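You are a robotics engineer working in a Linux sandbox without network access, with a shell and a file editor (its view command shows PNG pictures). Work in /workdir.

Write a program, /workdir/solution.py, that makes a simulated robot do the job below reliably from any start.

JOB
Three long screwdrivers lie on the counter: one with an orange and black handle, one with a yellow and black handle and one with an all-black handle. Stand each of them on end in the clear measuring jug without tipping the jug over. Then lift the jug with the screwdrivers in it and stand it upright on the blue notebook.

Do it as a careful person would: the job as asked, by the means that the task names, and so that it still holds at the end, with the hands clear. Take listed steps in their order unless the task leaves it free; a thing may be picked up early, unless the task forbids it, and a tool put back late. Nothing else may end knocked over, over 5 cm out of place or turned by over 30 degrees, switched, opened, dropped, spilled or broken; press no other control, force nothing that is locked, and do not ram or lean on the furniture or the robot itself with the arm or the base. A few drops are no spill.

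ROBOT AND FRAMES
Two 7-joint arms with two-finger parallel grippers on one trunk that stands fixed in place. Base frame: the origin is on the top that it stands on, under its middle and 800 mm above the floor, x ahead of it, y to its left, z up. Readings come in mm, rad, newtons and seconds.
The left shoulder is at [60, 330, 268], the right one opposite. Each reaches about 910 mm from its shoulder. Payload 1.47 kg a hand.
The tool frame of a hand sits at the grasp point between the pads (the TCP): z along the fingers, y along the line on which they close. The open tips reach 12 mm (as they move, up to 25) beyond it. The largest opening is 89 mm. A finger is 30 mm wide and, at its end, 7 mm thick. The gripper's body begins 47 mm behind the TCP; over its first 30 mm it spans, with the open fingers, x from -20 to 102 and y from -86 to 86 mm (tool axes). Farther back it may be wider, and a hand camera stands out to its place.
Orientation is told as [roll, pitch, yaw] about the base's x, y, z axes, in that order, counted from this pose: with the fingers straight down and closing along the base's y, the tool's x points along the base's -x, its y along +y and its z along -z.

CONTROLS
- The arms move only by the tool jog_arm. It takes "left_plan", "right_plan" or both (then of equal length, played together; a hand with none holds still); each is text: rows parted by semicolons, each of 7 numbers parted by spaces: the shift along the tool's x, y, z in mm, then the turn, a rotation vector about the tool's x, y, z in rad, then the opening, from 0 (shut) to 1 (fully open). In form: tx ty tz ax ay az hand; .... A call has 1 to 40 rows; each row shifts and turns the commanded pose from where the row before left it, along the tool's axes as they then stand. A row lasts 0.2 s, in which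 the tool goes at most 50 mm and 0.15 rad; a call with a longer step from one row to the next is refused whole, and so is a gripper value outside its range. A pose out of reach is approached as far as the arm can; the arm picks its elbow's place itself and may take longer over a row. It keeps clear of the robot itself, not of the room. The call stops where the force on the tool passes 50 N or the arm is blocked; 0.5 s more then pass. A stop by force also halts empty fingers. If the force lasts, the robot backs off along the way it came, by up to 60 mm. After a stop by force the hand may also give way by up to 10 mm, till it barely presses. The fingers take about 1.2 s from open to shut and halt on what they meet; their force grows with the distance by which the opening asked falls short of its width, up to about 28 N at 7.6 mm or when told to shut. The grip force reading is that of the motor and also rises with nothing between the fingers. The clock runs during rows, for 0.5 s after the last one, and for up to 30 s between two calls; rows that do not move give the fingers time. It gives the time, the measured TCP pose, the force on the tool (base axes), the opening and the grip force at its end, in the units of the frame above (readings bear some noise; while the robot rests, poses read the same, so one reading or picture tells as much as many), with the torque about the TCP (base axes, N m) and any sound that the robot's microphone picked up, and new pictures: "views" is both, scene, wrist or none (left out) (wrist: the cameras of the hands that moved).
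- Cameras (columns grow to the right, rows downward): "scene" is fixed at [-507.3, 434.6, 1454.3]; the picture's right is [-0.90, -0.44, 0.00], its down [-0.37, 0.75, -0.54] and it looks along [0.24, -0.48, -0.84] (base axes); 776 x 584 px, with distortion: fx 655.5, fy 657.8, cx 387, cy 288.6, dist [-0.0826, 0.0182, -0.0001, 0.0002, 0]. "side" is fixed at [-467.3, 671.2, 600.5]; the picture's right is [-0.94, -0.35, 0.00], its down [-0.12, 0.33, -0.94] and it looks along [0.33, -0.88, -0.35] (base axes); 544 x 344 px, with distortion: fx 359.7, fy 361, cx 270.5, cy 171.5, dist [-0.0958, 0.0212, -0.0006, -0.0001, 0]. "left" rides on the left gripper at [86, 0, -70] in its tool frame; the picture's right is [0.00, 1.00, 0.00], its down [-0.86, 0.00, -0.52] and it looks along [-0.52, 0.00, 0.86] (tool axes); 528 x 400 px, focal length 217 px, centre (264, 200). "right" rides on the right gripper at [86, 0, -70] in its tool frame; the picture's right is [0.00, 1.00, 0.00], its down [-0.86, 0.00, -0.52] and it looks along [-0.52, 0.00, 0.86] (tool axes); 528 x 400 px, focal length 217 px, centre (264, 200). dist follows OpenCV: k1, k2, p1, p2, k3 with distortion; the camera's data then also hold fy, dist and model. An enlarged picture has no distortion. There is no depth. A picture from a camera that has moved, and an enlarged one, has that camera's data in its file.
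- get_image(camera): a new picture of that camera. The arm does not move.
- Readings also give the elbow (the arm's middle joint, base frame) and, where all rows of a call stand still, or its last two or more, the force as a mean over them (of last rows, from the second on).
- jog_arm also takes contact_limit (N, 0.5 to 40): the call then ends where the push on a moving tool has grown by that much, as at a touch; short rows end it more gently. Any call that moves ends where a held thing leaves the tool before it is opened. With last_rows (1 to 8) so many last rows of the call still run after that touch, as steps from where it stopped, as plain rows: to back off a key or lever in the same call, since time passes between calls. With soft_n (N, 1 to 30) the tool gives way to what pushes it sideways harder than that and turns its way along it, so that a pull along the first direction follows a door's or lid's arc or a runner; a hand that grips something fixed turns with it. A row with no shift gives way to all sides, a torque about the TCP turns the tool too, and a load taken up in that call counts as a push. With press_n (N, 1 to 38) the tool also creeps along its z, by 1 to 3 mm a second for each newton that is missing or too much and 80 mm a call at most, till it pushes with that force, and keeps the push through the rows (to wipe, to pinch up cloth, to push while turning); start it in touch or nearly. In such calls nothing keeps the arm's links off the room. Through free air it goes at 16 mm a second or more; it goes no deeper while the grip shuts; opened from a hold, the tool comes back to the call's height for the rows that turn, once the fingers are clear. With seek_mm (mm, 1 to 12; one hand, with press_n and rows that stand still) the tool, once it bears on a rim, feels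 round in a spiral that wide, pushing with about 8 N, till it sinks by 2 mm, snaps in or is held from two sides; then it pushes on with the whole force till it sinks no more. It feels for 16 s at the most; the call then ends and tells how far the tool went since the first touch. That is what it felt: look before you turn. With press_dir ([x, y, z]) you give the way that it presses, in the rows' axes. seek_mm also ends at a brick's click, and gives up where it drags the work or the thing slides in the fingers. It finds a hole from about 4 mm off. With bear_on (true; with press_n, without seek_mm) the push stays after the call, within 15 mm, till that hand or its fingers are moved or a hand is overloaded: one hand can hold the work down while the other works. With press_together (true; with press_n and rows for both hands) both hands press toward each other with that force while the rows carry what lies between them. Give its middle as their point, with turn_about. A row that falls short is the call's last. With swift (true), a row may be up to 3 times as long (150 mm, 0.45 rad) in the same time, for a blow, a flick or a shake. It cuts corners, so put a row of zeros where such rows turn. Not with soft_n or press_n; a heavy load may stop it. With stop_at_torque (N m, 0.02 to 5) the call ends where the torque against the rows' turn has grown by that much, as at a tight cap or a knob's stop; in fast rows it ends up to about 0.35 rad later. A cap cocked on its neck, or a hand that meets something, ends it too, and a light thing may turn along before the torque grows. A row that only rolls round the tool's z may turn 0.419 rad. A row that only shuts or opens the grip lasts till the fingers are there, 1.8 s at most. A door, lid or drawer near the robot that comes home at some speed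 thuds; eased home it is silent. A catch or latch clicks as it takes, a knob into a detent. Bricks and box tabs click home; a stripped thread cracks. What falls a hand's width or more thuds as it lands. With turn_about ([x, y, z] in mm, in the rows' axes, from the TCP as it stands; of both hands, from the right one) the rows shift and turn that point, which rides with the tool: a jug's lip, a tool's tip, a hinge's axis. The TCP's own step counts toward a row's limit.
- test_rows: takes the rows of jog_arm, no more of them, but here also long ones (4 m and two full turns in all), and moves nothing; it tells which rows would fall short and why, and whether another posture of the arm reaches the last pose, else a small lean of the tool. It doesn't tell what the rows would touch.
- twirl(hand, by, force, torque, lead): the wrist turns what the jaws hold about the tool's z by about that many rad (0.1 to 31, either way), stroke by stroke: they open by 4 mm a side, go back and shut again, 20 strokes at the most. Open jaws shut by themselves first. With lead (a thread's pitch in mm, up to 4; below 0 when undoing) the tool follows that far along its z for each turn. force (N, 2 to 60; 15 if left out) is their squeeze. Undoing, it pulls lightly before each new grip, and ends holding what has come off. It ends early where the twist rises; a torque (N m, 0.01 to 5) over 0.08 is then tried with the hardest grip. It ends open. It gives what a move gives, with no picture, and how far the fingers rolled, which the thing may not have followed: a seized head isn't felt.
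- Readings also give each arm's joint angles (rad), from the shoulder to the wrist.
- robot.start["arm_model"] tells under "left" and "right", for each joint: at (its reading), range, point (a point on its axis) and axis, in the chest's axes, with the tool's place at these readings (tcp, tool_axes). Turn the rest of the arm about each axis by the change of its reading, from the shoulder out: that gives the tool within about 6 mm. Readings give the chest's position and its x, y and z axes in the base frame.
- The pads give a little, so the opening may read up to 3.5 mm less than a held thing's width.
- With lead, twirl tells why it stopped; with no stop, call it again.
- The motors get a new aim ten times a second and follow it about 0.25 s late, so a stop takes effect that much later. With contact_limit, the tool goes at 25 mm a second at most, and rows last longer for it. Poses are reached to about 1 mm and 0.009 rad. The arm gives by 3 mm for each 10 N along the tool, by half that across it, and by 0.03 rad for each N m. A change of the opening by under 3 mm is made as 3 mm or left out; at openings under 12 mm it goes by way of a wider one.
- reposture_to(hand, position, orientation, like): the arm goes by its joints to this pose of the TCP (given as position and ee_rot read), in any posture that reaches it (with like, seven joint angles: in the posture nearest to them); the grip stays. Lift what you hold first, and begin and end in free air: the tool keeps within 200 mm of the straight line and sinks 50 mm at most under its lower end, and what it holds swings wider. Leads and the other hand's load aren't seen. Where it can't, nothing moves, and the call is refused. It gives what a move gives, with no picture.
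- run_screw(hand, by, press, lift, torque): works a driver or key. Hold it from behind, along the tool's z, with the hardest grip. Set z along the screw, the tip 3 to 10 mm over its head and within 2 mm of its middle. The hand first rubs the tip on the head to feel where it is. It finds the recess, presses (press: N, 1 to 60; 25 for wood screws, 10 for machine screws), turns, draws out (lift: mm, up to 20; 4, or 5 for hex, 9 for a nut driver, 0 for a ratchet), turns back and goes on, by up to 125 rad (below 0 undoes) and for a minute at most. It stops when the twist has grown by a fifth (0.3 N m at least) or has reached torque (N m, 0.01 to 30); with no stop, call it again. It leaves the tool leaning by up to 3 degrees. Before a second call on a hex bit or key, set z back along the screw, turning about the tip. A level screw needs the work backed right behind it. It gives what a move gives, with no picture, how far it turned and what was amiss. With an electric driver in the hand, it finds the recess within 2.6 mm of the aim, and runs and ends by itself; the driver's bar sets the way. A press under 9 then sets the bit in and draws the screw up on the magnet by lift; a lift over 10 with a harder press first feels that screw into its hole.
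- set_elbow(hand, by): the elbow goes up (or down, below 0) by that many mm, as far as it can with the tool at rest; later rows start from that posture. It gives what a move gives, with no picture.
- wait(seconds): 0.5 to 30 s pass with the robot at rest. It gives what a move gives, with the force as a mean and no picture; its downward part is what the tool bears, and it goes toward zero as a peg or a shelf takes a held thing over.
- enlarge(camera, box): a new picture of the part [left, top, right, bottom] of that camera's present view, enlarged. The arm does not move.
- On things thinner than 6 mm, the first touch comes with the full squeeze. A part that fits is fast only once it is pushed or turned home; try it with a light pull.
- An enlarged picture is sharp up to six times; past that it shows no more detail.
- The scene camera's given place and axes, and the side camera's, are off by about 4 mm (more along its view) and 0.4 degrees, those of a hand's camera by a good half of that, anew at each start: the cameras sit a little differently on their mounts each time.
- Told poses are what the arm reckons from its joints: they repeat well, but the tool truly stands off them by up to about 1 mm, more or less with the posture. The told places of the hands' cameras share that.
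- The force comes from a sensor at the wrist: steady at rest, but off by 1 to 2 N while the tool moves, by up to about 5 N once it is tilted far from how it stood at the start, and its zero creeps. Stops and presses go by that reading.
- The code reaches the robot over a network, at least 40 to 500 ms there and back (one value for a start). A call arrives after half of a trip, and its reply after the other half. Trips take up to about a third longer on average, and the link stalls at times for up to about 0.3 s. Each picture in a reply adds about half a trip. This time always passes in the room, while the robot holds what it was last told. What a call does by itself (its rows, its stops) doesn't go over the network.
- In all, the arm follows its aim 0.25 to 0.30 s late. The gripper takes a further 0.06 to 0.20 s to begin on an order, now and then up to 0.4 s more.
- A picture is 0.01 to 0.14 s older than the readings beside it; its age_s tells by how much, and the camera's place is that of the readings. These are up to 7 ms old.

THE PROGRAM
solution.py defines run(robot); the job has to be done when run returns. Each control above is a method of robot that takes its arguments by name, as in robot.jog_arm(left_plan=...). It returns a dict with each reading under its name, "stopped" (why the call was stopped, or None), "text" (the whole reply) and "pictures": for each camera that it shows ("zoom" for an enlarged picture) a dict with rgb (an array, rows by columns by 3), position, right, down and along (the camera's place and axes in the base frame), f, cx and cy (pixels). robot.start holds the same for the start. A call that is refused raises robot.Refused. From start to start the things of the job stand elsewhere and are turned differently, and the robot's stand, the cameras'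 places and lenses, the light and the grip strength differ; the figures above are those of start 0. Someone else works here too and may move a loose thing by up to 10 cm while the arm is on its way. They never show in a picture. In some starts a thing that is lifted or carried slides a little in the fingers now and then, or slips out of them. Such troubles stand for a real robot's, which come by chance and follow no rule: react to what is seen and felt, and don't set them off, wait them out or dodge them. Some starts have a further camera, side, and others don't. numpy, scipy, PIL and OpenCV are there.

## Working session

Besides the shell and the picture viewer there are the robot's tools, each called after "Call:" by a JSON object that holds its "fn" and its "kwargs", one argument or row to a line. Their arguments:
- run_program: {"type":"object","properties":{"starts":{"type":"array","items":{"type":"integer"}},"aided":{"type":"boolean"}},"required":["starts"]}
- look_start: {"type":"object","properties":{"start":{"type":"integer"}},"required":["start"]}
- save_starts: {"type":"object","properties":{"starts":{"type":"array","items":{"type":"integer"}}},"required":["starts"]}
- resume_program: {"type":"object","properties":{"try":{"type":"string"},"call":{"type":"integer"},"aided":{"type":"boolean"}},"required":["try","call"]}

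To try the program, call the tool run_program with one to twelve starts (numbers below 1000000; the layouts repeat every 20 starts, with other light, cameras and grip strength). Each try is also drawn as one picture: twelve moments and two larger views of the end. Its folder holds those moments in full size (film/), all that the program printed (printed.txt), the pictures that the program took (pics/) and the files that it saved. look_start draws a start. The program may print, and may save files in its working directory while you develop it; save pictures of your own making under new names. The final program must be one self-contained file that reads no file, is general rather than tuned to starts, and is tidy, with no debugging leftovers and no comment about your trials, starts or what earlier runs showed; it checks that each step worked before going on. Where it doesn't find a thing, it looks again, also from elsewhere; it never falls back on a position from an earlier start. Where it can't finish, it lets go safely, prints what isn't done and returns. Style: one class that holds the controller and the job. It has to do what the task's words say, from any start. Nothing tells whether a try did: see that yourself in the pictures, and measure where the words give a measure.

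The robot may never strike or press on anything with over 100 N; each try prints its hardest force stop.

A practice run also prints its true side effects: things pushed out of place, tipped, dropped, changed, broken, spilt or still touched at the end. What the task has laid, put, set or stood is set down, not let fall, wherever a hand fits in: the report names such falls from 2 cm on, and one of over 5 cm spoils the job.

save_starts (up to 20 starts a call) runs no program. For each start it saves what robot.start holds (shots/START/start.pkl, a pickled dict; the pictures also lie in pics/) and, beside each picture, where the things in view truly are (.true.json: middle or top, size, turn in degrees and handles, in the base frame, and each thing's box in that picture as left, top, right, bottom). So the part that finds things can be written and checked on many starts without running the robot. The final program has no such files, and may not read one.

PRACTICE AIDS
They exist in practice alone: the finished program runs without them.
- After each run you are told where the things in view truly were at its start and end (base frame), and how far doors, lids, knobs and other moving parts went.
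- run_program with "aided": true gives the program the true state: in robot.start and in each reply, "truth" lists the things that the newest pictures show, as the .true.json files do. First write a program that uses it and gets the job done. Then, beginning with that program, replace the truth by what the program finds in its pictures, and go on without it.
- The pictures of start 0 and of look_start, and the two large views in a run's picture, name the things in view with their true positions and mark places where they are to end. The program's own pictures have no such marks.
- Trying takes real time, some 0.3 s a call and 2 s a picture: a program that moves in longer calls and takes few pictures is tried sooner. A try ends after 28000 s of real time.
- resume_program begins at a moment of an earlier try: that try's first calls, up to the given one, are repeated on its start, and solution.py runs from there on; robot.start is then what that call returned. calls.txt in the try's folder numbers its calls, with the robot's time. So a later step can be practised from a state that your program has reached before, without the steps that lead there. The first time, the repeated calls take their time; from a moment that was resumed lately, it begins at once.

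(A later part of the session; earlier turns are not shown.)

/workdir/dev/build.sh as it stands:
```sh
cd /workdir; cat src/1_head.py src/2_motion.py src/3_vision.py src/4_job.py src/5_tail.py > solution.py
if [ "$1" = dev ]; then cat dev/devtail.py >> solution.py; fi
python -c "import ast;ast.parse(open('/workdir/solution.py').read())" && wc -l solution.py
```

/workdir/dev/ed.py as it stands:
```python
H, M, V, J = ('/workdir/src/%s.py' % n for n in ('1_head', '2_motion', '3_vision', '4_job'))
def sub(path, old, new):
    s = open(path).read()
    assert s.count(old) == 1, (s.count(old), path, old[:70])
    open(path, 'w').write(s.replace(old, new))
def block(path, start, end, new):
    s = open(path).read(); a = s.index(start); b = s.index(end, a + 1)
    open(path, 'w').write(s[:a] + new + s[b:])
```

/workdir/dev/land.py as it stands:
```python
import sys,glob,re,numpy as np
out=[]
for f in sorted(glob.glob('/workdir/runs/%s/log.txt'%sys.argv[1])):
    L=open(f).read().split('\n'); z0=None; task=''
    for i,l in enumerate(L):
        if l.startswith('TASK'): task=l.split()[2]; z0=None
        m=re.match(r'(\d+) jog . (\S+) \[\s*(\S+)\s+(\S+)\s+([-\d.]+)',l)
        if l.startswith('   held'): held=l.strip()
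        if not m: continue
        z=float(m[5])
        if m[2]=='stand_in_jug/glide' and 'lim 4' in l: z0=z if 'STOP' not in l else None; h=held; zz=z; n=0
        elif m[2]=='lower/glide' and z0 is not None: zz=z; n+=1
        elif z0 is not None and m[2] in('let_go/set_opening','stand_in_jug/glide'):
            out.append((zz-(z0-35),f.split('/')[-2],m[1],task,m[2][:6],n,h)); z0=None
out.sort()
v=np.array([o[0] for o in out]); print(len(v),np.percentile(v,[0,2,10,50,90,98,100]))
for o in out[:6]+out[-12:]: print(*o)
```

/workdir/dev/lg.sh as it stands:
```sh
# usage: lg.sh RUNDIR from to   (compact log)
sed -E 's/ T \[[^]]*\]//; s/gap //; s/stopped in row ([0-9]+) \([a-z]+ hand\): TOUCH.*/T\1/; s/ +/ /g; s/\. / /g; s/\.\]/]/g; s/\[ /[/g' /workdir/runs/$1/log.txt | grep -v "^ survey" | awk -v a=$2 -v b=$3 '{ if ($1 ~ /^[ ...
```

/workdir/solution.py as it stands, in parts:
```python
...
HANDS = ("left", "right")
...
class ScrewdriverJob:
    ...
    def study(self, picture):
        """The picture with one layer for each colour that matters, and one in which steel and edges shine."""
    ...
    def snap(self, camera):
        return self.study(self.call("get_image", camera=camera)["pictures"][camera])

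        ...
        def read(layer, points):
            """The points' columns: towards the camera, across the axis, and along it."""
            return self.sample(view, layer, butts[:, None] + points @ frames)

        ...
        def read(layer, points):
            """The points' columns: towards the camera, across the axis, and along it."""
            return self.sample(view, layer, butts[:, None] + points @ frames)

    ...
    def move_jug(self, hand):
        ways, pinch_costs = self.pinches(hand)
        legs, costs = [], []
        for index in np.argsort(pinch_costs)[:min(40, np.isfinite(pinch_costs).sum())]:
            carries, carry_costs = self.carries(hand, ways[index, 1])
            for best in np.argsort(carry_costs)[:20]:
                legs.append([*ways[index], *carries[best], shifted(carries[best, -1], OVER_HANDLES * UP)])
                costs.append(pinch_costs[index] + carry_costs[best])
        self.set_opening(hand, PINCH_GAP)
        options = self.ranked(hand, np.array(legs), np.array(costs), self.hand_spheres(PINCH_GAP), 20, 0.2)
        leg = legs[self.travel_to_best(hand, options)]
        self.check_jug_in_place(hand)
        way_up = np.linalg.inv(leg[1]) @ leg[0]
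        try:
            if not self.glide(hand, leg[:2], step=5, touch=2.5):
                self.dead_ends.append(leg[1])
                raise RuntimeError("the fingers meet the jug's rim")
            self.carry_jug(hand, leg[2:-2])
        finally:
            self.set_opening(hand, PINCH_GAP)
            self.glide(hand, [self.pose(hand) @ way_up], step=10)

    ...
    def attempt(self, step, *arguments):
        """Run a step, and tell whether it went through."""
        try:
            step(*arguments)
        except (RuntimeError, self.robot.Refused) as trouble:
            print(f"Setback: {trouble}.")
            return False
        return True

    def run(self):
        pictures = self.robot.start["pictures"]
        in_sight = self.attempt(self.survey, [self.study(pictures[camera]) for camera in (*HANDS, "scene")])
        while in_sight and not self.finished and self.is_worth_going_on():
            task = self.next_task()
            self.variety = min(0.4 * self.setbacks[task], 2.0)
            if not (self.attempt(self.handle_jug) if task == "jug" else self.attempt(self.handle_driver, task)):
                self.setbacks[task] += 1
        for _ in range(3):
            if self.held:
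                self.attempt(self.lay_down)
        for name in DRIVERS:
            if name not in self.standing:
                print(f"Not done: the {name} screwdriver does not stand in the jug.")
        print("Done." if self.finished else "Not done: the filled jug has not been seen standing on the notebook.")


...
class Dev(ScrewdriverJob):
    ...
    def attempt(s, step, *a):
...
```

```bash
cd /workdir; for s in 81 84 82; do echo "== $s"; grep -n -B13 "SETBACK" runs/025_start$s/log.txt | sed -E 's/ T \[[^]]*\]//; s/gap //; s/stopped in row ([0-9]+) \([a-z]+ hand\): TOUCH.*/T\1/; s/ +/ /g; s/\. / /g; s/\.\]/]/g; s/\[ /[/g' | grep -v "survey" | cut -c1-150; done; grep -c DEVIATES runs/025*/log.txt
```

```text
== 81
93-76 rep r stand_in_jug/bring_over_jug [-457 -557 235] 33.5 F [0.3, 0.0, -0.9] dq 0.01 
94-77 rep r stand_in_jug/bring_over_jug [-498 -365 420] 33.5 F [0.2, 0.0, -1.0] dq 0.02 
95- held 78 0.64 flip +1 slant 79 tip change 11 along 1
96- plan bring_over_jug 6 [7.3, 7.9, 8.7]
97-79 rep r stand_in_jug/bring_over_jug [-498 -364 420] 33.5 F [0.2, -0.1, -0.4] dq 0.00 
98- held 80 0.63 flip +1 slant 82 tip change 1 along -0
99- jug 81 jug_in_scene 0.55 [-2 13] 
100-82 jog r stand_in_jug/glide [-497 -363 225] 33.5 F [-0.3, -0.8, -0.2] rows 26 lim 4 
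101-83 wait [0.5, 0.1, 0.2] [-0.01, 0.06, 0.01] [0.0, -0.7, -0.4] [-0.1, -0.04, -0.02]
102-84 jog r lower/glide [-498 -362 195] 33.5 F [0.5, 0.0, 0.7] rows 30 lim 1.5 STOP T19
103-85 wait [0.4, 0.2, 0.2] [-0.03, 0.05, 0.01] [0.6, 0.0, 0.6] [0.01, -0.15, 0.06]
104- jug 86 jug_in_scene 0.44 [-4 25] 
105-87 jog r stand_in_jug/glide [-496 -362 420] 33.5 F [0.3, -0.3, -0.9] rows 23 lim None 
106:SETBACK RuntimeError('the jug has moved')
--
119-95 rep r stand_in_jug/bring_over_jug [-450 -361 358] 33.5 F [0.1, 0.6, -0.7] dq 0.01 
120-96 rep r stand_in_jug/bring_over_jug [-500 -339 420] 33.5 F [0.0, 0.1, -1.0] dq 0.07 
121- held 97 0.61 flip +1 slant 68 tip change 35 along -4
122- plan bring_over_jug 6 [6.8, 7.0, 8.0]
123-98 rep r stand_in_jug/bring_over_jug [-447 -356 305] 33.5 F [0.3, 0.0, -0.8] dq 0.04 
124-99 rep r stand_in_jug/bring_over_jug [-500 -350 421] 33.5 F [0.4, 0.0, -0.7] dq 0.02 
125- held 100 0.65 flip +1 slant 81 tip change 13 along 0
126- plan bring_over_jug 4 [7.1, 8.4, 10.7]
127-101 rep r stand_in_jug/bring_over_jug [-500 -349 420] 33.5 F [0.3, -0.2, -1.1] dq 0.01 
128- held 102 0.61 flip +1 slant 84 tip change 5 along -0
129- jug 103 jug_in_scene 0.56 [-0 13] 
130-104 jog r stand_in_jug/glide [-500 -349 310] 33.5 F [-0.6, -0.9, 1.2] rows 26 lim 4 STOP T17
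131-105 jog r stand_in_jug/glide [-500 -349 420] 33.5 F [0.4, -0.2, -0.9] rows 11 lim None 
132:SETBACK RuntimeError("the black screwdriver does not land on the jug's floor")
--
139- jug 111 inspect_jug 0.80 [2 12] 
140- standing 111 0.78 side 31 lean 30 tip [-44 1]
141- standing 111 0.69 side -66 lean 18 tip [-13 -17]
142- jug 112 jug_in_scene 0.56 [-0 12] 
143- in jug ['yellow', 'orange']
144- held 113 0.57 flip +1 slant 85 tip change 24 along -2
145- plan bring_over_jug 31 [7.7, 7.8, 7.9]
146-114 rep r stand_in_jug/bring_over_jug [-463 -346 375] 33.5 F [0.0, 0.2, -1.2] dq 0.08 
147-115 rep r stand_in_jug/bring_over_jug [-485 -316 424] 33.5 F [0.0, 0.2, -1.2] dq 0.04 
148- held 116 0.69 flip +1 slant 79 tip change 4 along 1
149- jug 117 jug_in_scene 0.56 [-0 12] 
150-118 jog r stand_in_jug/glide [-485 -317 306] 33.2 F [-0.4, 0.2, -1.1] rows 26 lim 4 STOP T17
151-119 jog r stand_in_jug/glide [-486 -316 424] 33.2 F [-0.1, 0.3, -1.2] rows 12 lim None 
152:SETBACK RuntimeError("the black screwdriver does not land on the jug's floor")
== 84
43-TASK handle_driver black 34
44-35 jog l take_hand/set_opening [469 463 311] 88.7 F [0.0, -0.2, -0.1] rows 1 lim None 
45- plan look_at 40 [0.6, 0.6, 0.7]
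46-36 rep l inspect/look_at [160 597 257] 88.7 F [0.3, -0.2, 0.1] dq 0.02 
48- plan pick_up 10 [3.9, 3.4, 4.1]
49-39 rep l handle_driver/pick_up [141 567 183] 88.7 F [-0.1, 0.0, 0.2] dq 0.01 
50-40 rep l handle_driver/pick_up [138 522 116] 88.7 F [0.1, -0.1, 0.2] dq 0.04 
51-41 jog l pick_up/set_opening [138 522 116] 61.9 F [0.3, -0.1, 0.1] rows 1 lim None 
52- lying 42 fine_aim 0.65 change [4 4 0]
53-43 jog l pick_up/glide [140 522 82] 61.9 F [0.0, -0.2, -0.1] rows 3 lim None 
54-44 jog l pick_up/glide [140 522 48] 61.9 F [0.6, 0.7, 0.9] rows 13 lim 5 STOP T11
55-45 jog l pick_up/glide [139 521 116] 61.9 F [0.2, -0.2, -0.1] rows 6 lim None 
56:SETBACK RuntimeError('the hand does not get down to the black screwdriver')
57-TASK handle_driver black 45
58-46 jog l take_hand/set_opening [139 521 116] 88.7 F [0.2, -0.2, 0.2] rows 1 lim None 
59- plan look_at 37 [0.7, 0.8, 0.8]
60-47 rep l inspect/look_at [138 564 183] 88.7 F [-0.1, -0.5, 0.1] dq 0.01 
61-48 rep l inspect/look_at [154 590 256] 88.7 F [-0.2, -0.4, -0.2] dq 0.00 
63- plan pick_up 25 [3.2, 2.3, 2.7]
64-51 rep l handle_driver/pick_up [129 567 181] 88.7 F [0.2, -0.2, 0.2] dq 0.00 
65-52 rep l handle_driver/pick_up [94 527 117] 88.7 F [0.1, 0.0, 0.1] dq 0.02 
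66-53 jog l pick_up/set_opening [94 527 118] 61.9 F [-0.1, 0.0, -0.2] rows 1 lim None 
67- lying 54 fine_aim 0.49 change [66 85 0]
68:SETBACK RuntimeError('the black screwdriver has moved')
== 82
14- plan look_at 40 [0.4, 0.4, 0.5]
15-9 rep l inspect/look_at [342 407 257] 88.8 F [0.1, 0.3, 0.3] dq 0.11 
17- plan pick_up 34 [4.3, 4.3, 4.5]
18-12 rep l handle_driver/pick_up [327 462 150] 88.8 F [0.1, -0.4, 0.0] dq 0.07 
19-13 rep l handle_driver/pick_up [368 340 114] 88.8 F [-0.2, 0.0, -0.1] dq 0.01 
20-14 jog l pick_up/set_opening [368 340 114] 48.3 F [0.4, 0.3, 0.3] rows 1 lim None 
21- lying 15 fine_aim 0.79 change [-2 -2 0]
22-16 jog l pick_up/glide [368 337 78] 48.3 F [0.1, 0.1, 0.1] rows 3 lim None 
23-17 jog l pick_up/glide [367 337 28] 48.3 F [0.1, -0.1, 0.1] rows 13 lim 5 
24-18 jog l pick_up/set_opening [367 337 28] 0.0 F [0.0, 0.0, 0.5] rows 1 lim None 
25-19 jog l pick_up/set_opening [367 337 28] 48.3 F [0.1, 0.1, 0.3] rows 1 lim None 
26-20 jog l pick_up/glide [368 337 114] 48.3 F [0.2, 0.2, 0.3] rows 8 lim None 
27:SETBACK RuntimeError('the yellow screwdriver is not well between the fingers')
runs/025_start76/log.txt:0
runs/025_start77/log.txt:0
runs/025_start78/log.txt:0
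runs/025_start79/log.txt:0
runs/025_start80/log.txt:0
runs/025_start81/log.txt:0
runs/025_start82/log.txt:0
runs/025_start83/log.txt:0
runs/025_start84/log.txt:0
runs/025_start85/log.txt:0
runs/025_start86/log.txt:1
runs/025_start87/log.txt:0
```

View /workdir/runs/025_start81/film.png

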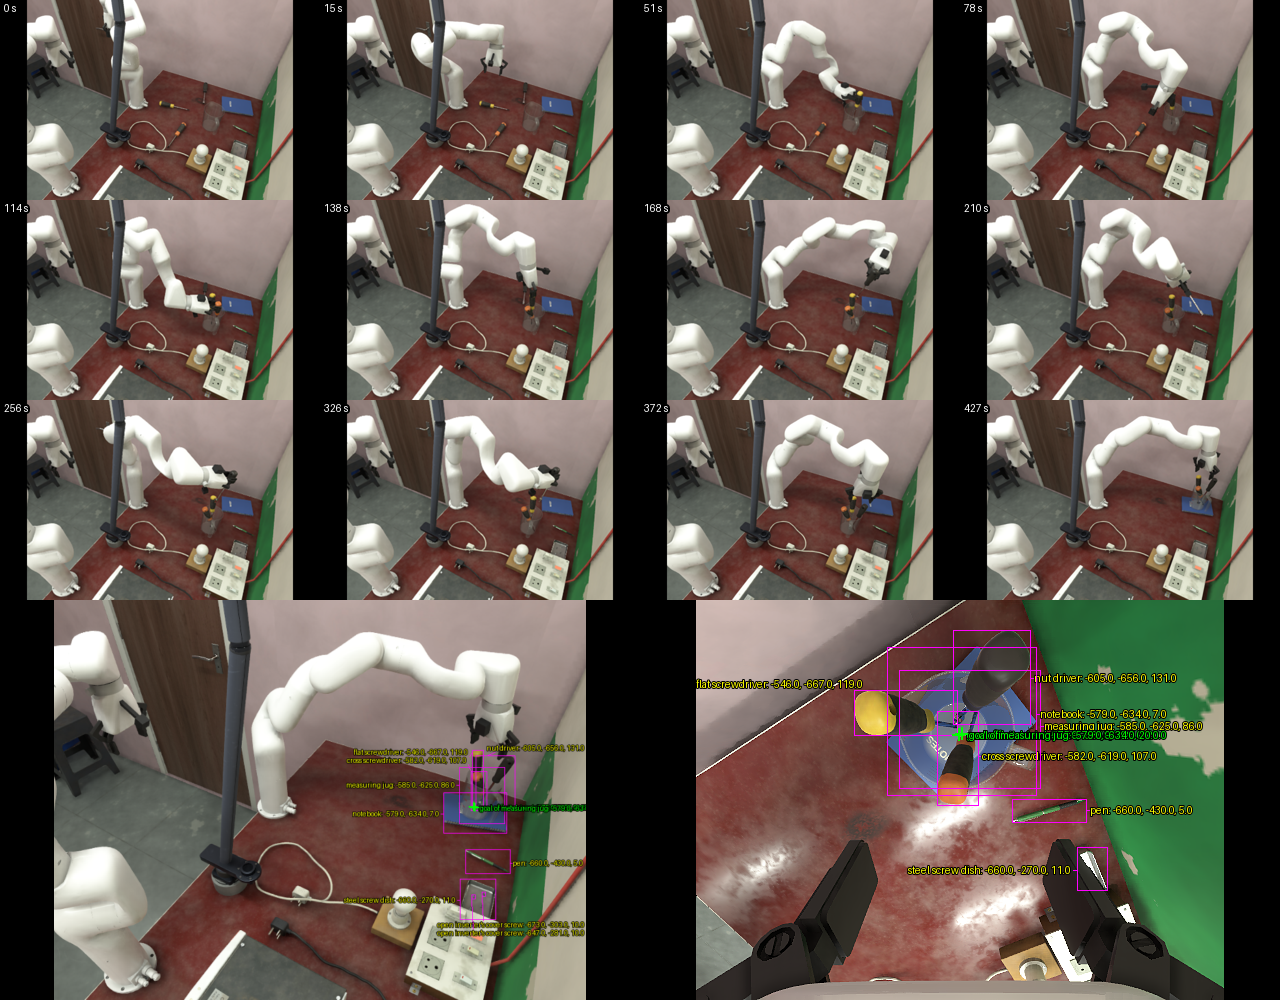

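```bash
cd /workdir; bash dev/lg.sh 025_start81 58 170 130
```

```text
58 rep r inspect/look_at [-408 -334 312] 59.5 F [0.2, 0.0, 0.1] dq 0.02 
 jug 61 inspect_jug 0.74 [1 -1] 
 standing 61 0.76 side 48 lean 28 tip [-42 -7]
 standing 61 0.71 side -54 lean 19 tip [-8 -12]
 jug 62 jug_in_scene 0.54 [-2 13] 
 in jug ['yellow', 'orange']
TASK handle_driver black 62
63 jog r take_hand/set_opening [-408 -334 311] 88.3 F [0.3, 0.1, 0.1] rows 1 lim None 
 plan look_at 40 [0.4, 0.4, 0.4]
64 rep r inspect/look_at [-303 -628 256] 88.3 F [0.2, 0.2, 0.1] dq 0.05 
 plan pick_up 26 [0.9, 1.2, 1.2]
67 rep r handle_driver/pick_up [-318 -676 188] 88.3 F [0.2, 0.3, 0.3] dq 0.03 
68 rep r handle_driver/pick_up [-313 -734 115] 88.3 F [0.4, 0.1, 0.4] dq 0.00 
69 jog r pick_up/set_opening [-314 -734 115] 61.7 F [0.3, 0.0, 0.5] rows 1 lim None 
 lying 70 fine_aim 0.83 change [0 -1 0]
71 jog r pick_up/glide [-313 -733 81] 61.7 F [0.2, 0.1, 0.1] rows 3 lim None 
72 jog r pick_up/glide [-313 -733 30] 61.7 F [0.1, 0.0, 0.2] rows 13 lim 5 
73 jog r pick_up/set_opening [-313 -734 30] 33.5 F [-0.1, 0.1, 0.5] rows 1 lim None 
74 jog r pick_up/glide [-313 -733 115] 33.5 F [0.0, 0.1, -0.9] rows 8 lim None 
 held 75 0.65 flip +1 slant 81 tip change 1 along 1
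 plan bring_over_jug 9 [7.4, 7.5, 7.6]
76 rep r stand_in_jug/bring_over_jug [-457 -557 235] 33.5 F [0.3, 0.0, -0.9] dq 0.01 
77 rep r stand_in_jug/bring_over_jug [-498 -365 420] 33.5 F [0.2, 0.0, -1.0] dq 0.02 
 held 78 0.64 flip +1 slant 79 tip change 11 along 1
 plan bring_over_jug 6 [7.3, 7.9, 8.7]
79 rep r stand_in_jug/bring_over_jug [-498 -364 420] 33.5 F [0.2, -0.1, -0.4] dq 0.00 
 held 80 0.63 flip +1 slant 82 tip change 1 along -0
 jug 81 jug_in_scene 0.55 [-2 13] 
82 jog r stand_in_jug/glide [-497 -363 225] 33.5 F [-0.3, -0.8, -0.2] rows 26 lim 4 
83 wait [0.5, 0.1, 0.2] [-0.01, 0.06, 0.01] [0.0, -0.7, -0.4] [-0.1, -0.04, -0.02]
84 jog r lower/glide [-498 -362 195] 33.5 F [0.5, 0.0, 0.7] rows 30 lim 1.5 STOP T19
85 wait [0.4, 0.2, 0.2] [-0.03, 0.05, 0.01] [0.6, 0.0, 0.6] [0.01, -0.15, 0.06]
 jug 86 jug_in_scene 0.44 [-4 25] 
87 jog r stand_in_jug/glide [-496 -362 420] 33.5 F [0.3, -0.3, -0.9] rows 23 lim None 
SETBACK RuntimeError('the jug has moved')
TASK handle_driver black 87
 plan look_at 32 [0.5, 0.6, 0.8]
88 rep r inspect/look_at [-475 -498 410] 33.5 F [0.2, 0.0, -0.9] dq 0.01 
89 rep r inspect/look_at [-386 -338 322] 33.5 F [0.2, 0.4, -0.8] dq 0.07 
 jug 92 inspect_jug 0.85 [-1 2] 
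 standing 92 0.84 side 51 lean 28 tip [-43 -5]
 standing 92 0.55 side -54 lean 19 tip [-9 -12]
 jug 93 jug_in_scene 0.57 [-0 13] 
 in jug ['yellow', 'orange']
 held 94 0.55 flip +1 slant 82 tip change 41 along -5
 plan bring_over_jug 34 [5.5, 5.7, 6.0]
95 rep r stand_in_jug/bring_over_jug [-450 -361 358] 33.5 F [0.1, 0.6, -0.7] dq 0.01 
96 rep r stand_in_jug/bring_over_jug [-500 -339 420] 33.5 F [0.0, 0.1, -1.0] dq 0.07 
 held 97 0.61 flip +1 slant 68 tip change 35 along -4
 plan bring_over_jug 6 [6.8, 7.0, 8.0]
98 rep r stand_in_jug/bring_over_jug [-447 -356 305] 33.5 F [0.3, 0.0, -0.8] dq 0.04 
99 rep r stand_in_jug/bring_over_jug [-500 -350 421] 33.5 F [0.4, 0.0, -0.7] dq 0.02 
 held 100 0.65 flip +1 slant 81 tip change 13 along 0
 plan bring_over_jug 4 [7.1, 8.4, 10.7]
101 rep r stand_in_jug/bring_over_jug [-500 -349 420] 33.5 F [0.3, -0.2, -1.1] dq 0.01 
 held 102 0.61 flip +1 slant 84 tip change 5 along -0
 jug 103 jug_in_scene 0.56 [-0 13] 
104 jog r stand_in_jug/glide [-500 -349 310] 33.5 F [-0.6, -0.9, 1.2] rows 26 lim 4 STOP T17
105 jog r stand_in_jug/glide [-500 -349 420] 33.5 F [0.4, -0.2, -0.9] rows 11 lim None 
SETBACK RuntimeError("the black screwdriver does not land on the jug's floor")
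TASK handle_driver black 105
 plan look_at 31 [0.6, 1.0, 1.0]
106 rep r inspect/look_at [-571 -512 360] 33.5 F [0.2, -0.2, -0.9] dq 0.02 
107 rep r inspect/look_at [-476 -337 296] 33.5 F [0.1, -0.3, -0.6] dq 0.02 
108 rep r inspect/look_at [-397 -317 322] 33.5 F [0.3, 0.8, -1.0] dq 0.03 
 jug 111 inspect_jug 0.80 [2 12] 
 standing 111 0.78 side 31 lean 30 tip [-44 1]
 standing 111 0.69 side -66 lean 18 tip [-13 -17]
 jug 112 jug_in_scene 0.56 [-0 12] 
 in jug ['yellow', 'orange']
 held 113 0.57 flip +1 slant 85 tip change 24 along -2
 plan bring_over_jug 31 [7.7, 7.8, 7.9]
114 rep r stand_in_jug/bring_over_jug [-463 -346 375] 33.5 F [0.0, 0.2, -1.2] dq 0.08 
115 rep r stand_in_jug/bring_over_jug [-485 -316 424] 33.5 F [0.0, 0.2, -1.2] dq 0.04 
 held 116 0.69 flip +1 slant 79 tip change 4 along 1
 jug 117 jug_in_scene 0.56 [-0 12] 
118 jog r stand_in_jug/glide [-485 -317 306] 33.2 F [-0.4, 0.2, -1.1] rows 26 lim 4 STOP T17
119 jog r stand_in_jug/glide [-486 -316 424] 33.2 F [-0.1, 0.3, -1.2] rows 12 lim None 
SETBACK RuntimeError("the black screwdriver does not land on the jug's floor")
TASK handle_driver black 119
 held 120 0.70 flip +1 slant 80 tip change 3 along -0
 plan lay_down 29 [1.6, 1.8, 1.8]
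121 rep r handle_driver/lay_down [-348 -413 319] 33.2 F [0.0, 0.4, -0.8] dq 0.04 
122 rep r handle_driver/lay_down [-230 -433 110] 33.2 F [0.0, 0.3, -1.2] dq 0.08 
123 jog r lay_down/glide [-230 -432 54] 33.2 F [-0.1, 0.4, -1.1] rows 5 lim 4 
124 wait [0.5, -0.1, 0.1] [0.0, 0.08, 0.01] [0.0, 0.3, -0.9] [0.0, 0.09, 0.01]
125 jog r lower/glide [-231 -432 29] 33.2 F [0.5, 0.7, 0.8] rows 19 lim 2 STOP T16
126 wait [0.5, 0.0, 0.1] [-0.01, 0.06, 0.01] [0.4, 0.2, 0.7] [-0.02, 0.09, 0.01]
127 jog r let_go/set_opening [-231 -432 29] 61.7 F [0.1, 0.3, 0.2] rows 1 lim None 
128 jog r lay_down/glide [-230 -432 111] 61.7 F [0.3, 0.4, -0.2] rows 4 lim None 
129 jog r take_hand/set_opening [-230 -432 110] 88.3 F [0.5, 0.2, -0.1] rows 1 lim None 
 plan look_at 40 [0.6, 0.9, 0.9]
130 rep r inspect/look_at [-262 -424 261] 88.3 F [0.0, 0.1, 0.1] dq 0.04 
 plan pick_up 38 [1.0, 1.2, 1.2]
133 rep r handle_driver/pick_up [-228 -433 115] 88.3 F [0.2, 0.1, 0.1] dq 0.04 
134 jog r pick_up/set_opening [-229 -433 115] 61.7 F [0.2, 0.1, 0.1] rows 1 lim None 
 lying 135 fine_aim 0.82 change [-1 0 0]
136 jog r pick_up/glide [-229 -433 81] 61.7 F [-0.4, 0.0, 0.0] rows 3 lim None 
137 jog r pick_up/glide [-229 -433 30] 61.7 F [0.0, -0.3, 0.5] rows 13 lim 5 
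138 jog r pick_up/set_opening [-228 -433 30] 33.2 F [0.1, 0.2, 0.2] rows 1 lim None 
139 jog r pick_up/glide [-229 -433 116] 33.2 F [-0.1, 0.1, -1.2] rows 8 lim None 
 held 140 0.67 flip +1 slant 81 tip change 3 along 1
 plan bring_over_jug 16 [9.5, 9.8, 10.4]
141 rep r stand_in_jug/bring_over_jug [-312 -426 214] 33.2 F [-0.4, 0.5, -1.5] dq 0.03 
142 rep r stand_in_jug/bring_over_jug [-434 -369 409] 33.2 F [-0.3, 0.3, -1.0] dq 0.02 
143 rep r stand_in_jug/bring_over_jug [-494 -341 425] 33.2 F [0.2, 0.1, -1.4] dq 0.02 
 held 144 0.61 flip +1 slant 81 tip change 9 along -1
 jug 145 jug_in_scene 0.60 [2 18] 
146 jog r stand_in_jug/glide [-494 -342 228] 33.2 F [-0.1, 0.2, -0.9] rows 26 lim 4 
147 wait [0.6, -0.1, 0.2] [0.01, 0.09, 0.01] [-0.1, 0.2, -0.9] [0.0, 0.15, 0.0]
148 jog r lower/glide [-494 -342 202] 33.2 F [-0.2, 0.1, -1.1] rows 30 lim 1.5 STOP T18
149 wait [0.6, -0.1, 0.1] [0.01, 0.08, 0.01] [-0.4, 0.1, -1.0] [0.0, 0.15, 0.01]
150 jog r lower/glide [-493 -342 198] 33.2 F [-0.3, 0.1, 0.6] rows 15 lim 1.5 STOP T4
151 wait [0.6, -0.1, 0.1] [0.01, 0.08, 0.0] [-0.3, 0.1, 0.4] [-0.03, 0.13, 0.01]
 jug 152 jug_in_scene 0.15 [4 13] 
153 jog r let_go/set_opening [-493 -342 198] 59.5 F [-0.4, 0.2, 0.2] rows 1 lim None 
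154 jog r stand_in_jug/glide [-461 -282 274] 59.5 F [-0.1, 0.1, -0.1] rows 12 lim None 
 plan look_at 36 [0.8, 0.9, 0.9]
155 rep r inspect/look_at [-444 -312 265] 59.5 F [-0.4, 0.2, -0.1] dq 0.01 
156 rep r inspect/look_at [-458 -284 311] 59.5 F [0.1, 0.0, 0.2] dq 0.04 
 jug 159 inspect_jug 0.80 [6 4] 
 standing 159 0.77 side 26 lean 29 tip [-42 5]
 standing 159 0.72 side -71 lean 19 tip [-9 -10]
 standing 159 0.46 side -179 lean 8 tip [-28 -2]
 jug 160 jug_in_scene 0.27 [-4 12] 
 in jug ['yellow', 'orange', 'black']
TASK handle_jug 160
161 jog r take_hand/set_opening [-458 -284 311] 88.3 F [0.1, 0.1, 0.1] rows 1 lim None 
 plan look_at 24 [0.5, 0.5, 0.5]
162 rep r inspect/look_at [-552 -577 241] 88.3 F [0.3, 0.0, 0.1] dq 0.01 
 plan look_at 40 [0.3, 0.5, 0.5]
165 rep r inspect/look_at [-478 -285 312] 88.3 F [0.0, -0.2, 0.2] dq 0.05 
 jug 168 inspect_jug 0.78 [0 1] 
 standing 168 0.76 side 25 lean 30 tip [-44 4]
 standing 168 0.68 side -71 lean 19 tip [-10 -11]
 standing 168 0.47 side -178 lean 9 tip [-26 -2]
 jug 169 jug_in_scene 0.28 [-4 12] 
 in jug ['yellow', 'orange', 'black']
170 jog r move_jug/set_opening [-479 -285 311] 27.6 F [-0.1, -0.4, 0.1] rows 1 lim None 
 plan move_jug 40 [6.0, 6.1, 6.2]
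```

```bash
cd /workdir; cat dev/pv.py | head -40; python dev/land.py '025*'
```

```text
import sys,glob; sys.path.insert(0,'/workdir/dev')
from vt import *
m=module(('1_head','2_motion','3_vision','4_job'))
def rdir(run):
    r,_,k=str(run).partition('.')
    return glob.glob('/workdir/runs/%03d_start%s'%(int(r),k or '*'))[0]
def load(run,n):
    d=pickle.load(open(rdir(run)+'/v%03d.pkl'%int(n),'rb')); d['pic']['rgb']=cv2.imdecode(d['pic']['rgb'],1)
    st=dict(S(int(rdir(run).split('start')[1].split('_')[0])%20))
    if 'arm_model' in d['readings']: st.update({k:d['readings'][k] for k in('arm_model','chest position')})
    j=m.ScrewdriverJob(R(st)); j.readings.update(d['readings'])
    for k in ('lying','standing','jug','notebook','held','extent'): setattr(j,k,d[k])
    j.counter=((j.cells[...,:2]>=j.extent[0])&(j.cells[...,:2]<=j.extent[1])).all(-1)
    return j,j.study(d['pic']),d
def draw(j,v,im,n,dr,col=(0,255,0)):
    L=m.DRIVERS[n]['length']; b,a=dr; ac=m.unit(np.cross(a,v['position']-b)); s=np.array(m.HANDLE_PROFILE[0]+[106,L]); r=np.array(m.HANDLE_PROFILE[1]+[3,3])
    P=np.vstack([b+s[:,None]*a+r[:,None]*ac,(b+s[:,None]*a-r[:,None]*ac)[::-1]]); cv2.polylines(im,[np.clip(j.project(v,P),-3000,3000).round().astype(np.int32)],True,col,1)
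def drawjug(j,v,im,jug,col=(255,255,0)):
    a=np.linspace(-np.pi,np.pi,61); r=59+11.8*np.exp(-(a/.3)**2); P=m.heading(a+jug[2]+np.pi)*r[:,None]+[jug[0],jug[1],jug[3]+145]
    for p in j.project(v,P)[::2]: cv2.circle(im,tuple(np.clip(p,-99,9999).round().astype(int).tolist()),1,col,-1)
if __name__=='__main__':
    ims=[]; run=sys.argv[1]
    for n in sys.argv[2:]:
        if ':' in n: run,n=n.split(':')
        j,v,d=load(run,n.rstrip('p')); im=paint(v) if n.endswith('p') else np.ascontiguousarray(v['rgb'][...,::-1]); txt=''
        if 'inspect_jug' in d['why'] and j.jug is not None:
            sc,jug=j.spot_jug(v,j.jug,25,1.); drawjug(j,v,im,jug); txt+='J%.2f'%sc; j.jug=jug
            for nm in j.standing:
                sc,dr=j.find_standing(v,nm); draw(j,v,im,nm,dr); txt+=' %s%.2f'%(nm[0],sc)
        else:
            for nm,dr in {**j.lying,**j.standing}.items(): draw(j,v,im,nm,dr)
            if j.jug is not None: drawjug(j,v,im,j.jug)
        if j.held: draw(j,v,im,j.held[1],m.carried(j.pose(j.held[0]),j.held[2]),(255,0,255))
        cv2.putText(im,'%s:%s %s'%(run,n,txt),(4,16),0,.55,(255,255,255),2); ims.append(im)
    sheet(ims,min(4,len(ims)),480 if len(ims)>3 else 600,'/workdir/my/a.png')
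37 [-2.   -0.56  1.    4.    7.    8.56 10.  ]
-2.0 025_start81 27 yellow let_go 1 held 20 0.67 flip +1 slant 104 tip change 2 along 1
0.0 025_start78 58 black let_go 1 held 51 0.68 flip +1 slant 88 tip change 6 along -0
0.0 025_start78 90 orange let_go 1 held 83 0.60 flip +1 slant 92 tip change 3 along 1
1.0 025_start76 59 yellow let_go 1 held 52 0.73 flip +1 slant 81 tip change 3 along 1
1.0 025_start86 90 orange let_go 1 held 83 0.57 flip +1 slant 104 tip change 0 along 0
2.0 025_start81 56 orange let_go 1 held 49 0.68 flip +1 slant 78 tip change 5 along 1
5.0 025_start81 153 black let_go 2 held 144 0.61 flip +1 slant 81 tip change 9 along -1
5.0 025_start81 87 black stand_ 1 held 80 0.63 flip +1 slant 82 tip change 1 along -0
6.0 025_start79 61 black let_go 1 held 54 0.76 flip +1 slant 62 tip change 4 along 2
6.0 025_start84 113 black let_go 1 held 106 0.71 flip +1 slant 78 tip change 9 along 2
6.0 025_start87 119 black let_go 1 held 112 0.74 flip +1 slant 72 tip change 4 along 1
7.0 025_start82 85 black let_go 1 held 78 0.79 flip +1 slant 64 tip change 5 along 1
7.0 025_start83 118 orange let_go 1 held 111 0.65 flip +1 slant 81 tip change 3 along 0
7.0 025_start84 28 yellow let_go 1 held 21 0.65 flip +1 slant 64 tip change 2 along 1
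7.0 025_start85 60 black let_go 1 held 53 0.73 flip +1 slant 68 tip change 6 along -0
8.0 025_start79 31 yellow let_go 1 held 24 0.73 flip +1 slant 73 tip change 1 along 1
8.0 025_start82 117 orange let_go 1 held 110 0.66 flip +1 slant 71 tip change 1 along 0
10.0 025_start85 30 yellow let_go 1 held 23 0.67 flip +1 slant 64 tip change 1 along 1
```

```bash
cd /workdir; echo "move_jug plans (options, best costs):"; grep -H "plan move_jug" runs/0{19,20,24,25}_*/log.txt | sed -E 's/runs\///; s/\/log.txt: +plan move_jug//' | sort -t'[' -k2 -n -r | head -12; echo; echo "setback kinds:"; cat runs/0{19,20,24,25}_*/log.txt | grep SETBACK | sed -E 's/(orange|yellow|black)/X/; s/(left|right)/H/' | cut -c1-90 | sort | uniq -c | sort -rn; echo; for f in runs/0{19,20,24,25}_*/log.txt; do grep -c SETBACK $f; done | sort -n | uniq -c
```

```text
move_jug plans (options, best costs):
025_start81 40 [6.0, 6.1, 6.2]
020_start60 14 [5.6, 5.8, 6.1]
019_start40 40 [4.9, 5.0, 5.0]
025_start80 12 [4.6, 5.6, 5.9]
020_start58 28 [3.8, 3.9, 3.9]
024_start68 40 [3.7, 3.8, 4.0]
024_start72 40 [3.3, 3.7, 3.9]
024_start69 20 [2.7, 2.8, 2.9]
019_start48 34 [2.7, 2.8, 2.9]
024_start72 37 [2.6, 2.9, 3.0]
024_start67 38 [2.5, 2.7, 2.9]
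019_start49 21 [2.5, 2.6, 2.7]

setback kinds:
     12 SETBACK RuntimeError('the X screwdriver has to be taken anew')
      8 SETBACK RuntimeError('stopped (H hand): the held thing left the tool; the commanded pose i
      8 SETBACK RuntimeError("the X screwdriver does not land on the jug's floor")
      7 SETBACK RuntimeError('the X screwdriver is not well between the fingers')
      7 SETBACK RuntimeError('the X screwdriver has slipped out')
      7 SETBACK RuntimeError('the H arm finds no way')
      6 SETBACK RuntimeError('no view shows the X screwdriver well')
      4 SETBACK RuntimeError('the jug has moved')
      3 SETBACK RuntimeError('the X screwdriver has moved')
      3 SETBACK RuntimeError("the fingers meet the jug's rim")
      2 SETBACK RuntimeError('the hand does not get down to the X screwdriver')

     21 0
     12 1
      8 2
      2 3
      1 4
      1 5
      1 6
      2 9
```

```bash
cd /workdir; bash dev/build.sh; awk 'length>120' solution.py | wc -l; python - <<'E'
import ast,re
src=open('/workdir/solution.py').read(); t=ast.parse(src)
names=set()
for n in ast.walk(t):
    if isinstance(n,ast.FunctionDef): names.add(n.name)
for n in t.body:
    if isinstance(n,ast.Assign):
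        for x in ast.walk(n.targets[0]):
            if isinstance(x,ast.Name): names.add(x.id)
for n in sorted(names):
    if len(re.findall(r'\b'+n+r'\b',src))<2: print('unused',n)
attrs=set(re.findall(r'self\.(\w+)',src))
for a in sorted(attrs):
    if len(re.findall(r'\b'+a+r'\b',src))<2: print('attr once',a)
E
python -m pyflakes solution.py 2>&1 | head; grep -n "#" solution.py | grep -v -- "-----"
```

```text
1539 solution.py
0
unused __init__
python3.13: No module named pyflakes
19:# The robot. Capsules are (end, end, radius); the arm's are given per link for the right arm at zero
20:# joint angles, from the shoulder. The left arm is its mirror image.
44:# On their way, the forearm, the hand and its load stay this high above the counter, clear of cords.
46:# A carried screwdriver keeps this many times its height away from the counter's open edges.
48:# Between these joint angles, and with the tool below this height, the arm takes just the posture that is asked.
51:# Parts of one arm that must stay apart: (from this link outwards, from the links in this range, by this much).
54:# The things. A screwdriver's pose is (butt, unit axis towards the tip); stations are counted from the butt.
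63:# The jug's pose is (x, y, direction of its handle, height of its foot).
69:# The map of the room.
73:# Matches that count as seen.
77:# The hand's openings, and how the job is done.
```

```bash
cd /workdir; grep -H -E "SETBACK.*(no way|no view|meet the jug)" runs/0{19,20,24,25}_*/log.txt | sed -E 's/runs\///; s/\/log.txt:SETBACK RuntimeError//' | uniq -c; for f in runs/0{19,20,24,25}_*/log.txt; do c=$(grep -c SETBACK $f); [ $c -ge 3 ] && echo $f $c; done
```

```text
      7 019_start46('the left arm finds no way')
      6 020_start54('no view shows the black screwdriver well')
      1 024_start68("the fingers meet the jug's rim")
      2 024_start72("the fingers meet the jug's rim")
runs/019_start41/log.txt 5
runs/019_start46/log.txt 9
runs/020_start54/log.txt 9
runs/024_start64/log.txt 4
runs/024_start68/log.txt 3
runs/024_start72/log.txt 6
runs/025_start81/log.txt 3
```

```bash
cd /workdir; bash dev/lg.sh 024_start68 126 160 140; echo ======; grep -n -B9 -A1 "meet the jug" runs/024_start72/log.txt | sed -E 's/ T \[[^]]*\]//; s/gap //; s/stopped in row ([0-9]+) \([a-z]+ hand\): TOUCH.*/T\1/; s/ +/ /g; s/\. / /g; s/\.\]/]/g; s/\[ /[/g' | grep -v survey | cut -c1-140; echo; grep -H "check_jug_in_place" runs/0{19,20,24,25}_*/log.txt | sed -E 's/runs\///; s/\/log.txt: +jug [0-9]+ check_jug_in_place//' | tr -s ' ' | tr '\n' '|'
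```

```text
126 rep l inspect/look_at [426 595 312] 88.8 F [0.1, 0.9, 0.4] dq 0.09 
 jug 129 inspect_jug 0.63 [0 1] 
 standing 129 0.65 side -72 lean 30 tip [-3 42]
 standing 129 0.72 side -180 lean 21 tip [0 8]
 standing 129 0.50 side 46 lean 13 tip [-4 31]
 jug 130 jug_in_scene 0.17 [-0 -0] 
 in jug ['black', 'orange', 'yellow']
131 jog l move_jug/set_opening [426 595 311] 28.4 F [0.2, 0.8, 0.3] rows 1 lim None 
 plan move_jug 39 [1.9, 2.0, 2.1]
132 rep l handle_jug/move_jug [425 596 265] 28.4 F [0.1, 0.5, 0.1] dq 0.10 
 jug 133 check_jug_in_place 0.34 [-8 1] 
134 jog l move_jug/glide [429 589 145] 28.4 F [0.2, 0.5, 0.5] rows 28 lim 2.5 STOP T28
135 jog l move_jug/glide [425 595 276] 28.4 F [0.4, 0.5, 0.1] rows 14 lim None 
SETBACK RuntimeError("the fingers meet the jug's rim")
TASK handle_jug 135
136 jog l take_hand/set_opening [425 596 275] 88.8 F [0.0, 0.7, 0.5] rows 1 lim None 
 plan look_at 37 [0.4, 0.5, 0.6]
137 rep l inspect/look_at [612 594 241] 88.8 F [-0.7, 0.4, 0.4] dq 0.02 
 plan look_at 40 [0.5, 0.6, 0.6]
140 rep l inspect/look_at [500 486 311] 88.8 F [0.2, 0.2, 0.3] dq 0.16 
 jug 143 inspect_jug 0.63 [-5 -2] 
 standing 143 0.68 side -71 lean 30 tip [-9 39]
 standing 143 0.79 side -179 lean 20 tip [-2 10]
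 standing 143 0.40 side 46 lean 19 tip [-24 15]
 jug 144 jug_in_scene 0.37 [2 1] 
 in jug ['black', 'orange', 'yellow']
145 jog l move_jug/set_opening [500 486 311] 28.1 F [0.2, 0.1, 0.3] rows 1 lim None 
 plan move_jug 40 [3.7, 3.8, 4.0]
146 rep l handle_jug/move_jug [436 518 431] 28.1 F [0.1, 0.1, 0.1] dq 0.03 
147 rep l handle_jug/move_jug [387 583 426] 28.1 F [-0.3, 0.0, 0.4] dq 0.04 
148 rep l handle_jug/move_jug [420 593 265] 28.1 F [0.0, 0.7, 0.5] dq 0.03 
 jug 149 check_jug_in_place 0.44 [2 -2] 
150 jog l move_jug/glide [424 586 136] 28.1 F [-0.1, 0.5, 0.7] rows 28 lim 2.5 
151 wait [0.0, 0.5, 0.7] [-0.06, 0.0, 0.0] [-0.3, 0.4, 0.3] [-0.06, -0.05, -0.02]
152 jog l carry_jug/set_opening [424 586 136] 5.1 F [0.4, 0.8, 0.6] rows 1 lim None 
153 jog l carry_jug/glide [424 585 173] 5.1 F [-0.2, 0.5, -4.0] rows 8 lim None 
154 wait [0.0, 0.6, -4.1] [0.1, 0.12, 0.0] [-0.1, 0.4, 0.2] [-0.07, -0.01, -0.02]
155 jog l carry_jug/glide [586 572 173] 5.1 F [0.0, 0.8, -3.9] rows 40 lim None 
156 jog l carry_jug/glide [636 573 173] 5.1 F [0.0, 0.5, -3.9] rows 8 lim None 
 notebook 157 0.84 [2 2]
158 wait [-0.2, 0.6, -4.0] [-0.32, 0.11, 0.0] [-0.2, 0.4, 0.3] [-0.07, -0.03, -0.01]
159 wait [-0.1, 0.5, -3.8] [-0.31, 0.11, 0.0] [-0.1, 0.2, 0.4] [-0.04, -0.03, -0.01]
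160 jog l lower/glide [637 574 150] 5.1 F [0.6, 0.7, -2.5] rows 24 lim 4.7 STOP T17
======
230- standing 184 0.55 side 41 lean 14 tip [25 -2]
231- jug 185 jug_in_scene 0.27 [2 -8] 
232- in jug ['yellow', 'black', 'orange']
233-186 jog l move_jug/set_opening [434 535 311] 27.6 F [0.1, -0.1, -0.7] rows 1 lim None 
234- plan move_jug 40 [2.3, 2.4, 2.4]
235-187 rep l handle_jug/move_jug [419 525 265] 27.6 F [0.1, -0.1, -0.7] dq 0.04 
236- jug 188 check_jug_in_place 0.35 [-0 -2] 
237-189 jog l move_jug/glide [423 520 174] 27.6 F [-0.1, 0.1, 1.0] rows 28 lim 2.5 STOP T22
238-190 jog l move_jug/glide [416 527 303] 27.6 F [-0.1, 0.0, -0.8] rows 14 lim None 
239:SETBACK RuntimeError("the fingers meet the jug's rim")
240-TASK handle_jug 190
--
251- standing 198 0.56 side 41 lean 14 tip [24 -2]
252- jug 199 jug_in_scene 0.30 [1 -10] 
253- in jug ['yellow', 'black', 'orange']
254-200 jog l move_jug/set_opening [448 540 311] 28.1 F [0.0, -0.1, -0.6] rows 1 lim None 
255- plan move_jug 37 [2.6, 2.9, 3.0]
256-201 rep l handle_jug/move_jug [420 526 265] 28.1 F [0.0, 0.0, -0.8] dq 0.02 
257- jug 202 check_jug_in_place 0.48 [1 -2] 
258-203 jog l move_jug/glide [424 522 174] 28.1 F [-0.2, 0.0, 0.5] rows 28 lim 2.5 STOP T22
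259-204 jog l move_jug/glide [417 528 303] 28.1 F [-0.1, -0.2, -0.7] rows 14 lim None 
260:SETBACK RuntimeError("the fingers meet the jug's rim")
261-TASK handle_jug 204

019_start40 0.49 [ 2. -0.] |019_start41 0.43 [ 2. -2.] |019_start42 0.65 [-4. -0.] |019_start43 0.59 [-2. 4.] |019_start44 0.46 [-2. 2.] |019_start45 0.52 [-0. -0.] |019_start46 0.44 [-2. 2.] |019_start47 0.46 [-0. 1.] |019_start48 0.39 [-2. 1.] |019_start49 0.52 [-0. 1.] |019_start50 0.44 [1. 1.] |019_start51 0.48 [1. 1.] |020_start52 0.64 [-2. -2.] |020_start53 0.61 [2. 1.] |020_start55 0.50 [4. 4.] |020_start56 0.47 [ 1. -0.] |020_start57 0.53 [-0. 1.] |020_start58 0.44 [-0. -0.] |020_start59 0.52 [-2. -2.] |020_start60 0.57 [-0. -2.] |020_start61 0.50 [1. 1.] |020_start62 0.59 [1. 1.] |020_start63 0.39 [-0. -4.] |024_start64 0.38 [-2. 2.] |024_start65 0.51 [-0. 1.] |024_start66 0.43 [ 1. -0.] |024_start67 0.55 [1. 1.] |024_start68 0.34 [-8. 1.] |024_start68 0.44 [ 2. -2.] |024_start69 0.69 [-0. -0.] |024_start70 0.58 [4. 1.] |024_start71 0.68 [2. 1.] |024_start72 0.35 [-0. -2.] |024_start72 0.48 [ 1. -2.] |024_start72 0.37 [-5. -0.] |024_start73 0.66 [-2. -0.] |024_start74 0.49 [-0. -0.] |024_start75 0.47 [ 1. -0.] |025_start76 0.56 [1. 1.] |025_start77 0.54 [-0. -0.] |025_start78 0.68 [-0. -0.] |025_start79 0.47 [-0. -0.] |025_start80 0.56 [1. 1.] |025_start81 0.58 [-2. -0.] |025_start82 0.53 [ 2. -0.] |025_start83 0.49 [ 4. -2.] |025_start84 0.50 [1. 2.] |025_start85 0.52 [1. 6.] |025_start86 0.63 [-0. -0.] |025_start87 0.54 [-0. 1.] |
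```

```bash
cd /workdir; python - <<'E'
import sys; sys.path.insert(0,'/workdir/dev')
from ed import *
sub(J,"""                costs.append(pinch_costs[index] + carry_costs[best])
""","""                costs.append(pinch_costs[index] + carry_costs[best])
        if not legs:
            raise RuntimeError("no part of the jug's rim is free for the fingers")
""")
sub(J,"""        except (RuntimeError, self.robot.Refused) as trouble:""","""        except (RuntimeError, ValueError, self.robot.Refused) as trouble:""")
sub(J,"""        pictures = self.robot.start["pictures"]
        in_sight = self.attempt(self.survey, [self.study(pictures[camera]) for camera in (*HANDS, "scene")])
""","""        pictures, cameras = self.robot.start["pictures"], (*HANDS, "scene")
        in_sight = (self.attempt(self.survey, [self.study(pictures[camera]) for camera in cameras])
                    or self.attempt(self.survey, [self.snap(camera) for camera in cameras]))
""")
E
cp -r src src_v9; bash dev/build.sh; awk 'length>120' solution.py | wc -l; tail -32 solution.py; md5sum solution.py; cp solution.py final_v9.py
```

```text
1542 solution.py
0
        if not self.finished:
            raise RuntimeError("the jug with all three screwdrivers is not seen on the notebook")

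    def attempt(self, step, *arguments):
        """Run a step, and tell whether it went through."""
        try:
            step(*arguments)
        except (RuntimeError, ValueError, self.robot.Refused) as trouble:
            print(f"Setback: {trouble}.")
            return False
        return True

    def run(self):
        pictures, cameras = self.robot.start["pictures"], (*HANDS, "scene")
        in_sight = (self.attempt(self.survey, [self.study(pictures[camera]) for camera in cameras])
                    or self.attempt(self.survey, [self.snap(camera) for camera in cameras]))
        while in_sight and not self.finished and self.is_worth_going_on():
            task = self.next_task()
            self.variety = min(0.4 * self.setbacks[task], 2.0)
            if not (self.attempt(self.handle_jug) if task == "jug" else self.attempt(self.handle_driver, task)):
                self.setbacks[task] += 1
        for _ in range(3):
            if self.held:
                self.attempt(self.lay_down)
        for name in DRIVERS:
            if name not in self.standing:
                print(f"Not done: the {name} screwdriver does not stand in the jug.")
        print("Done." if self.finished else "Not done: the filled jug has not been seen standing on the notebook.")


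def run(robot):
    ScrewdriverJob(robot).run()
c3afb6da2e4f1a3d0f4ce0d4101578ac  solution.py
```

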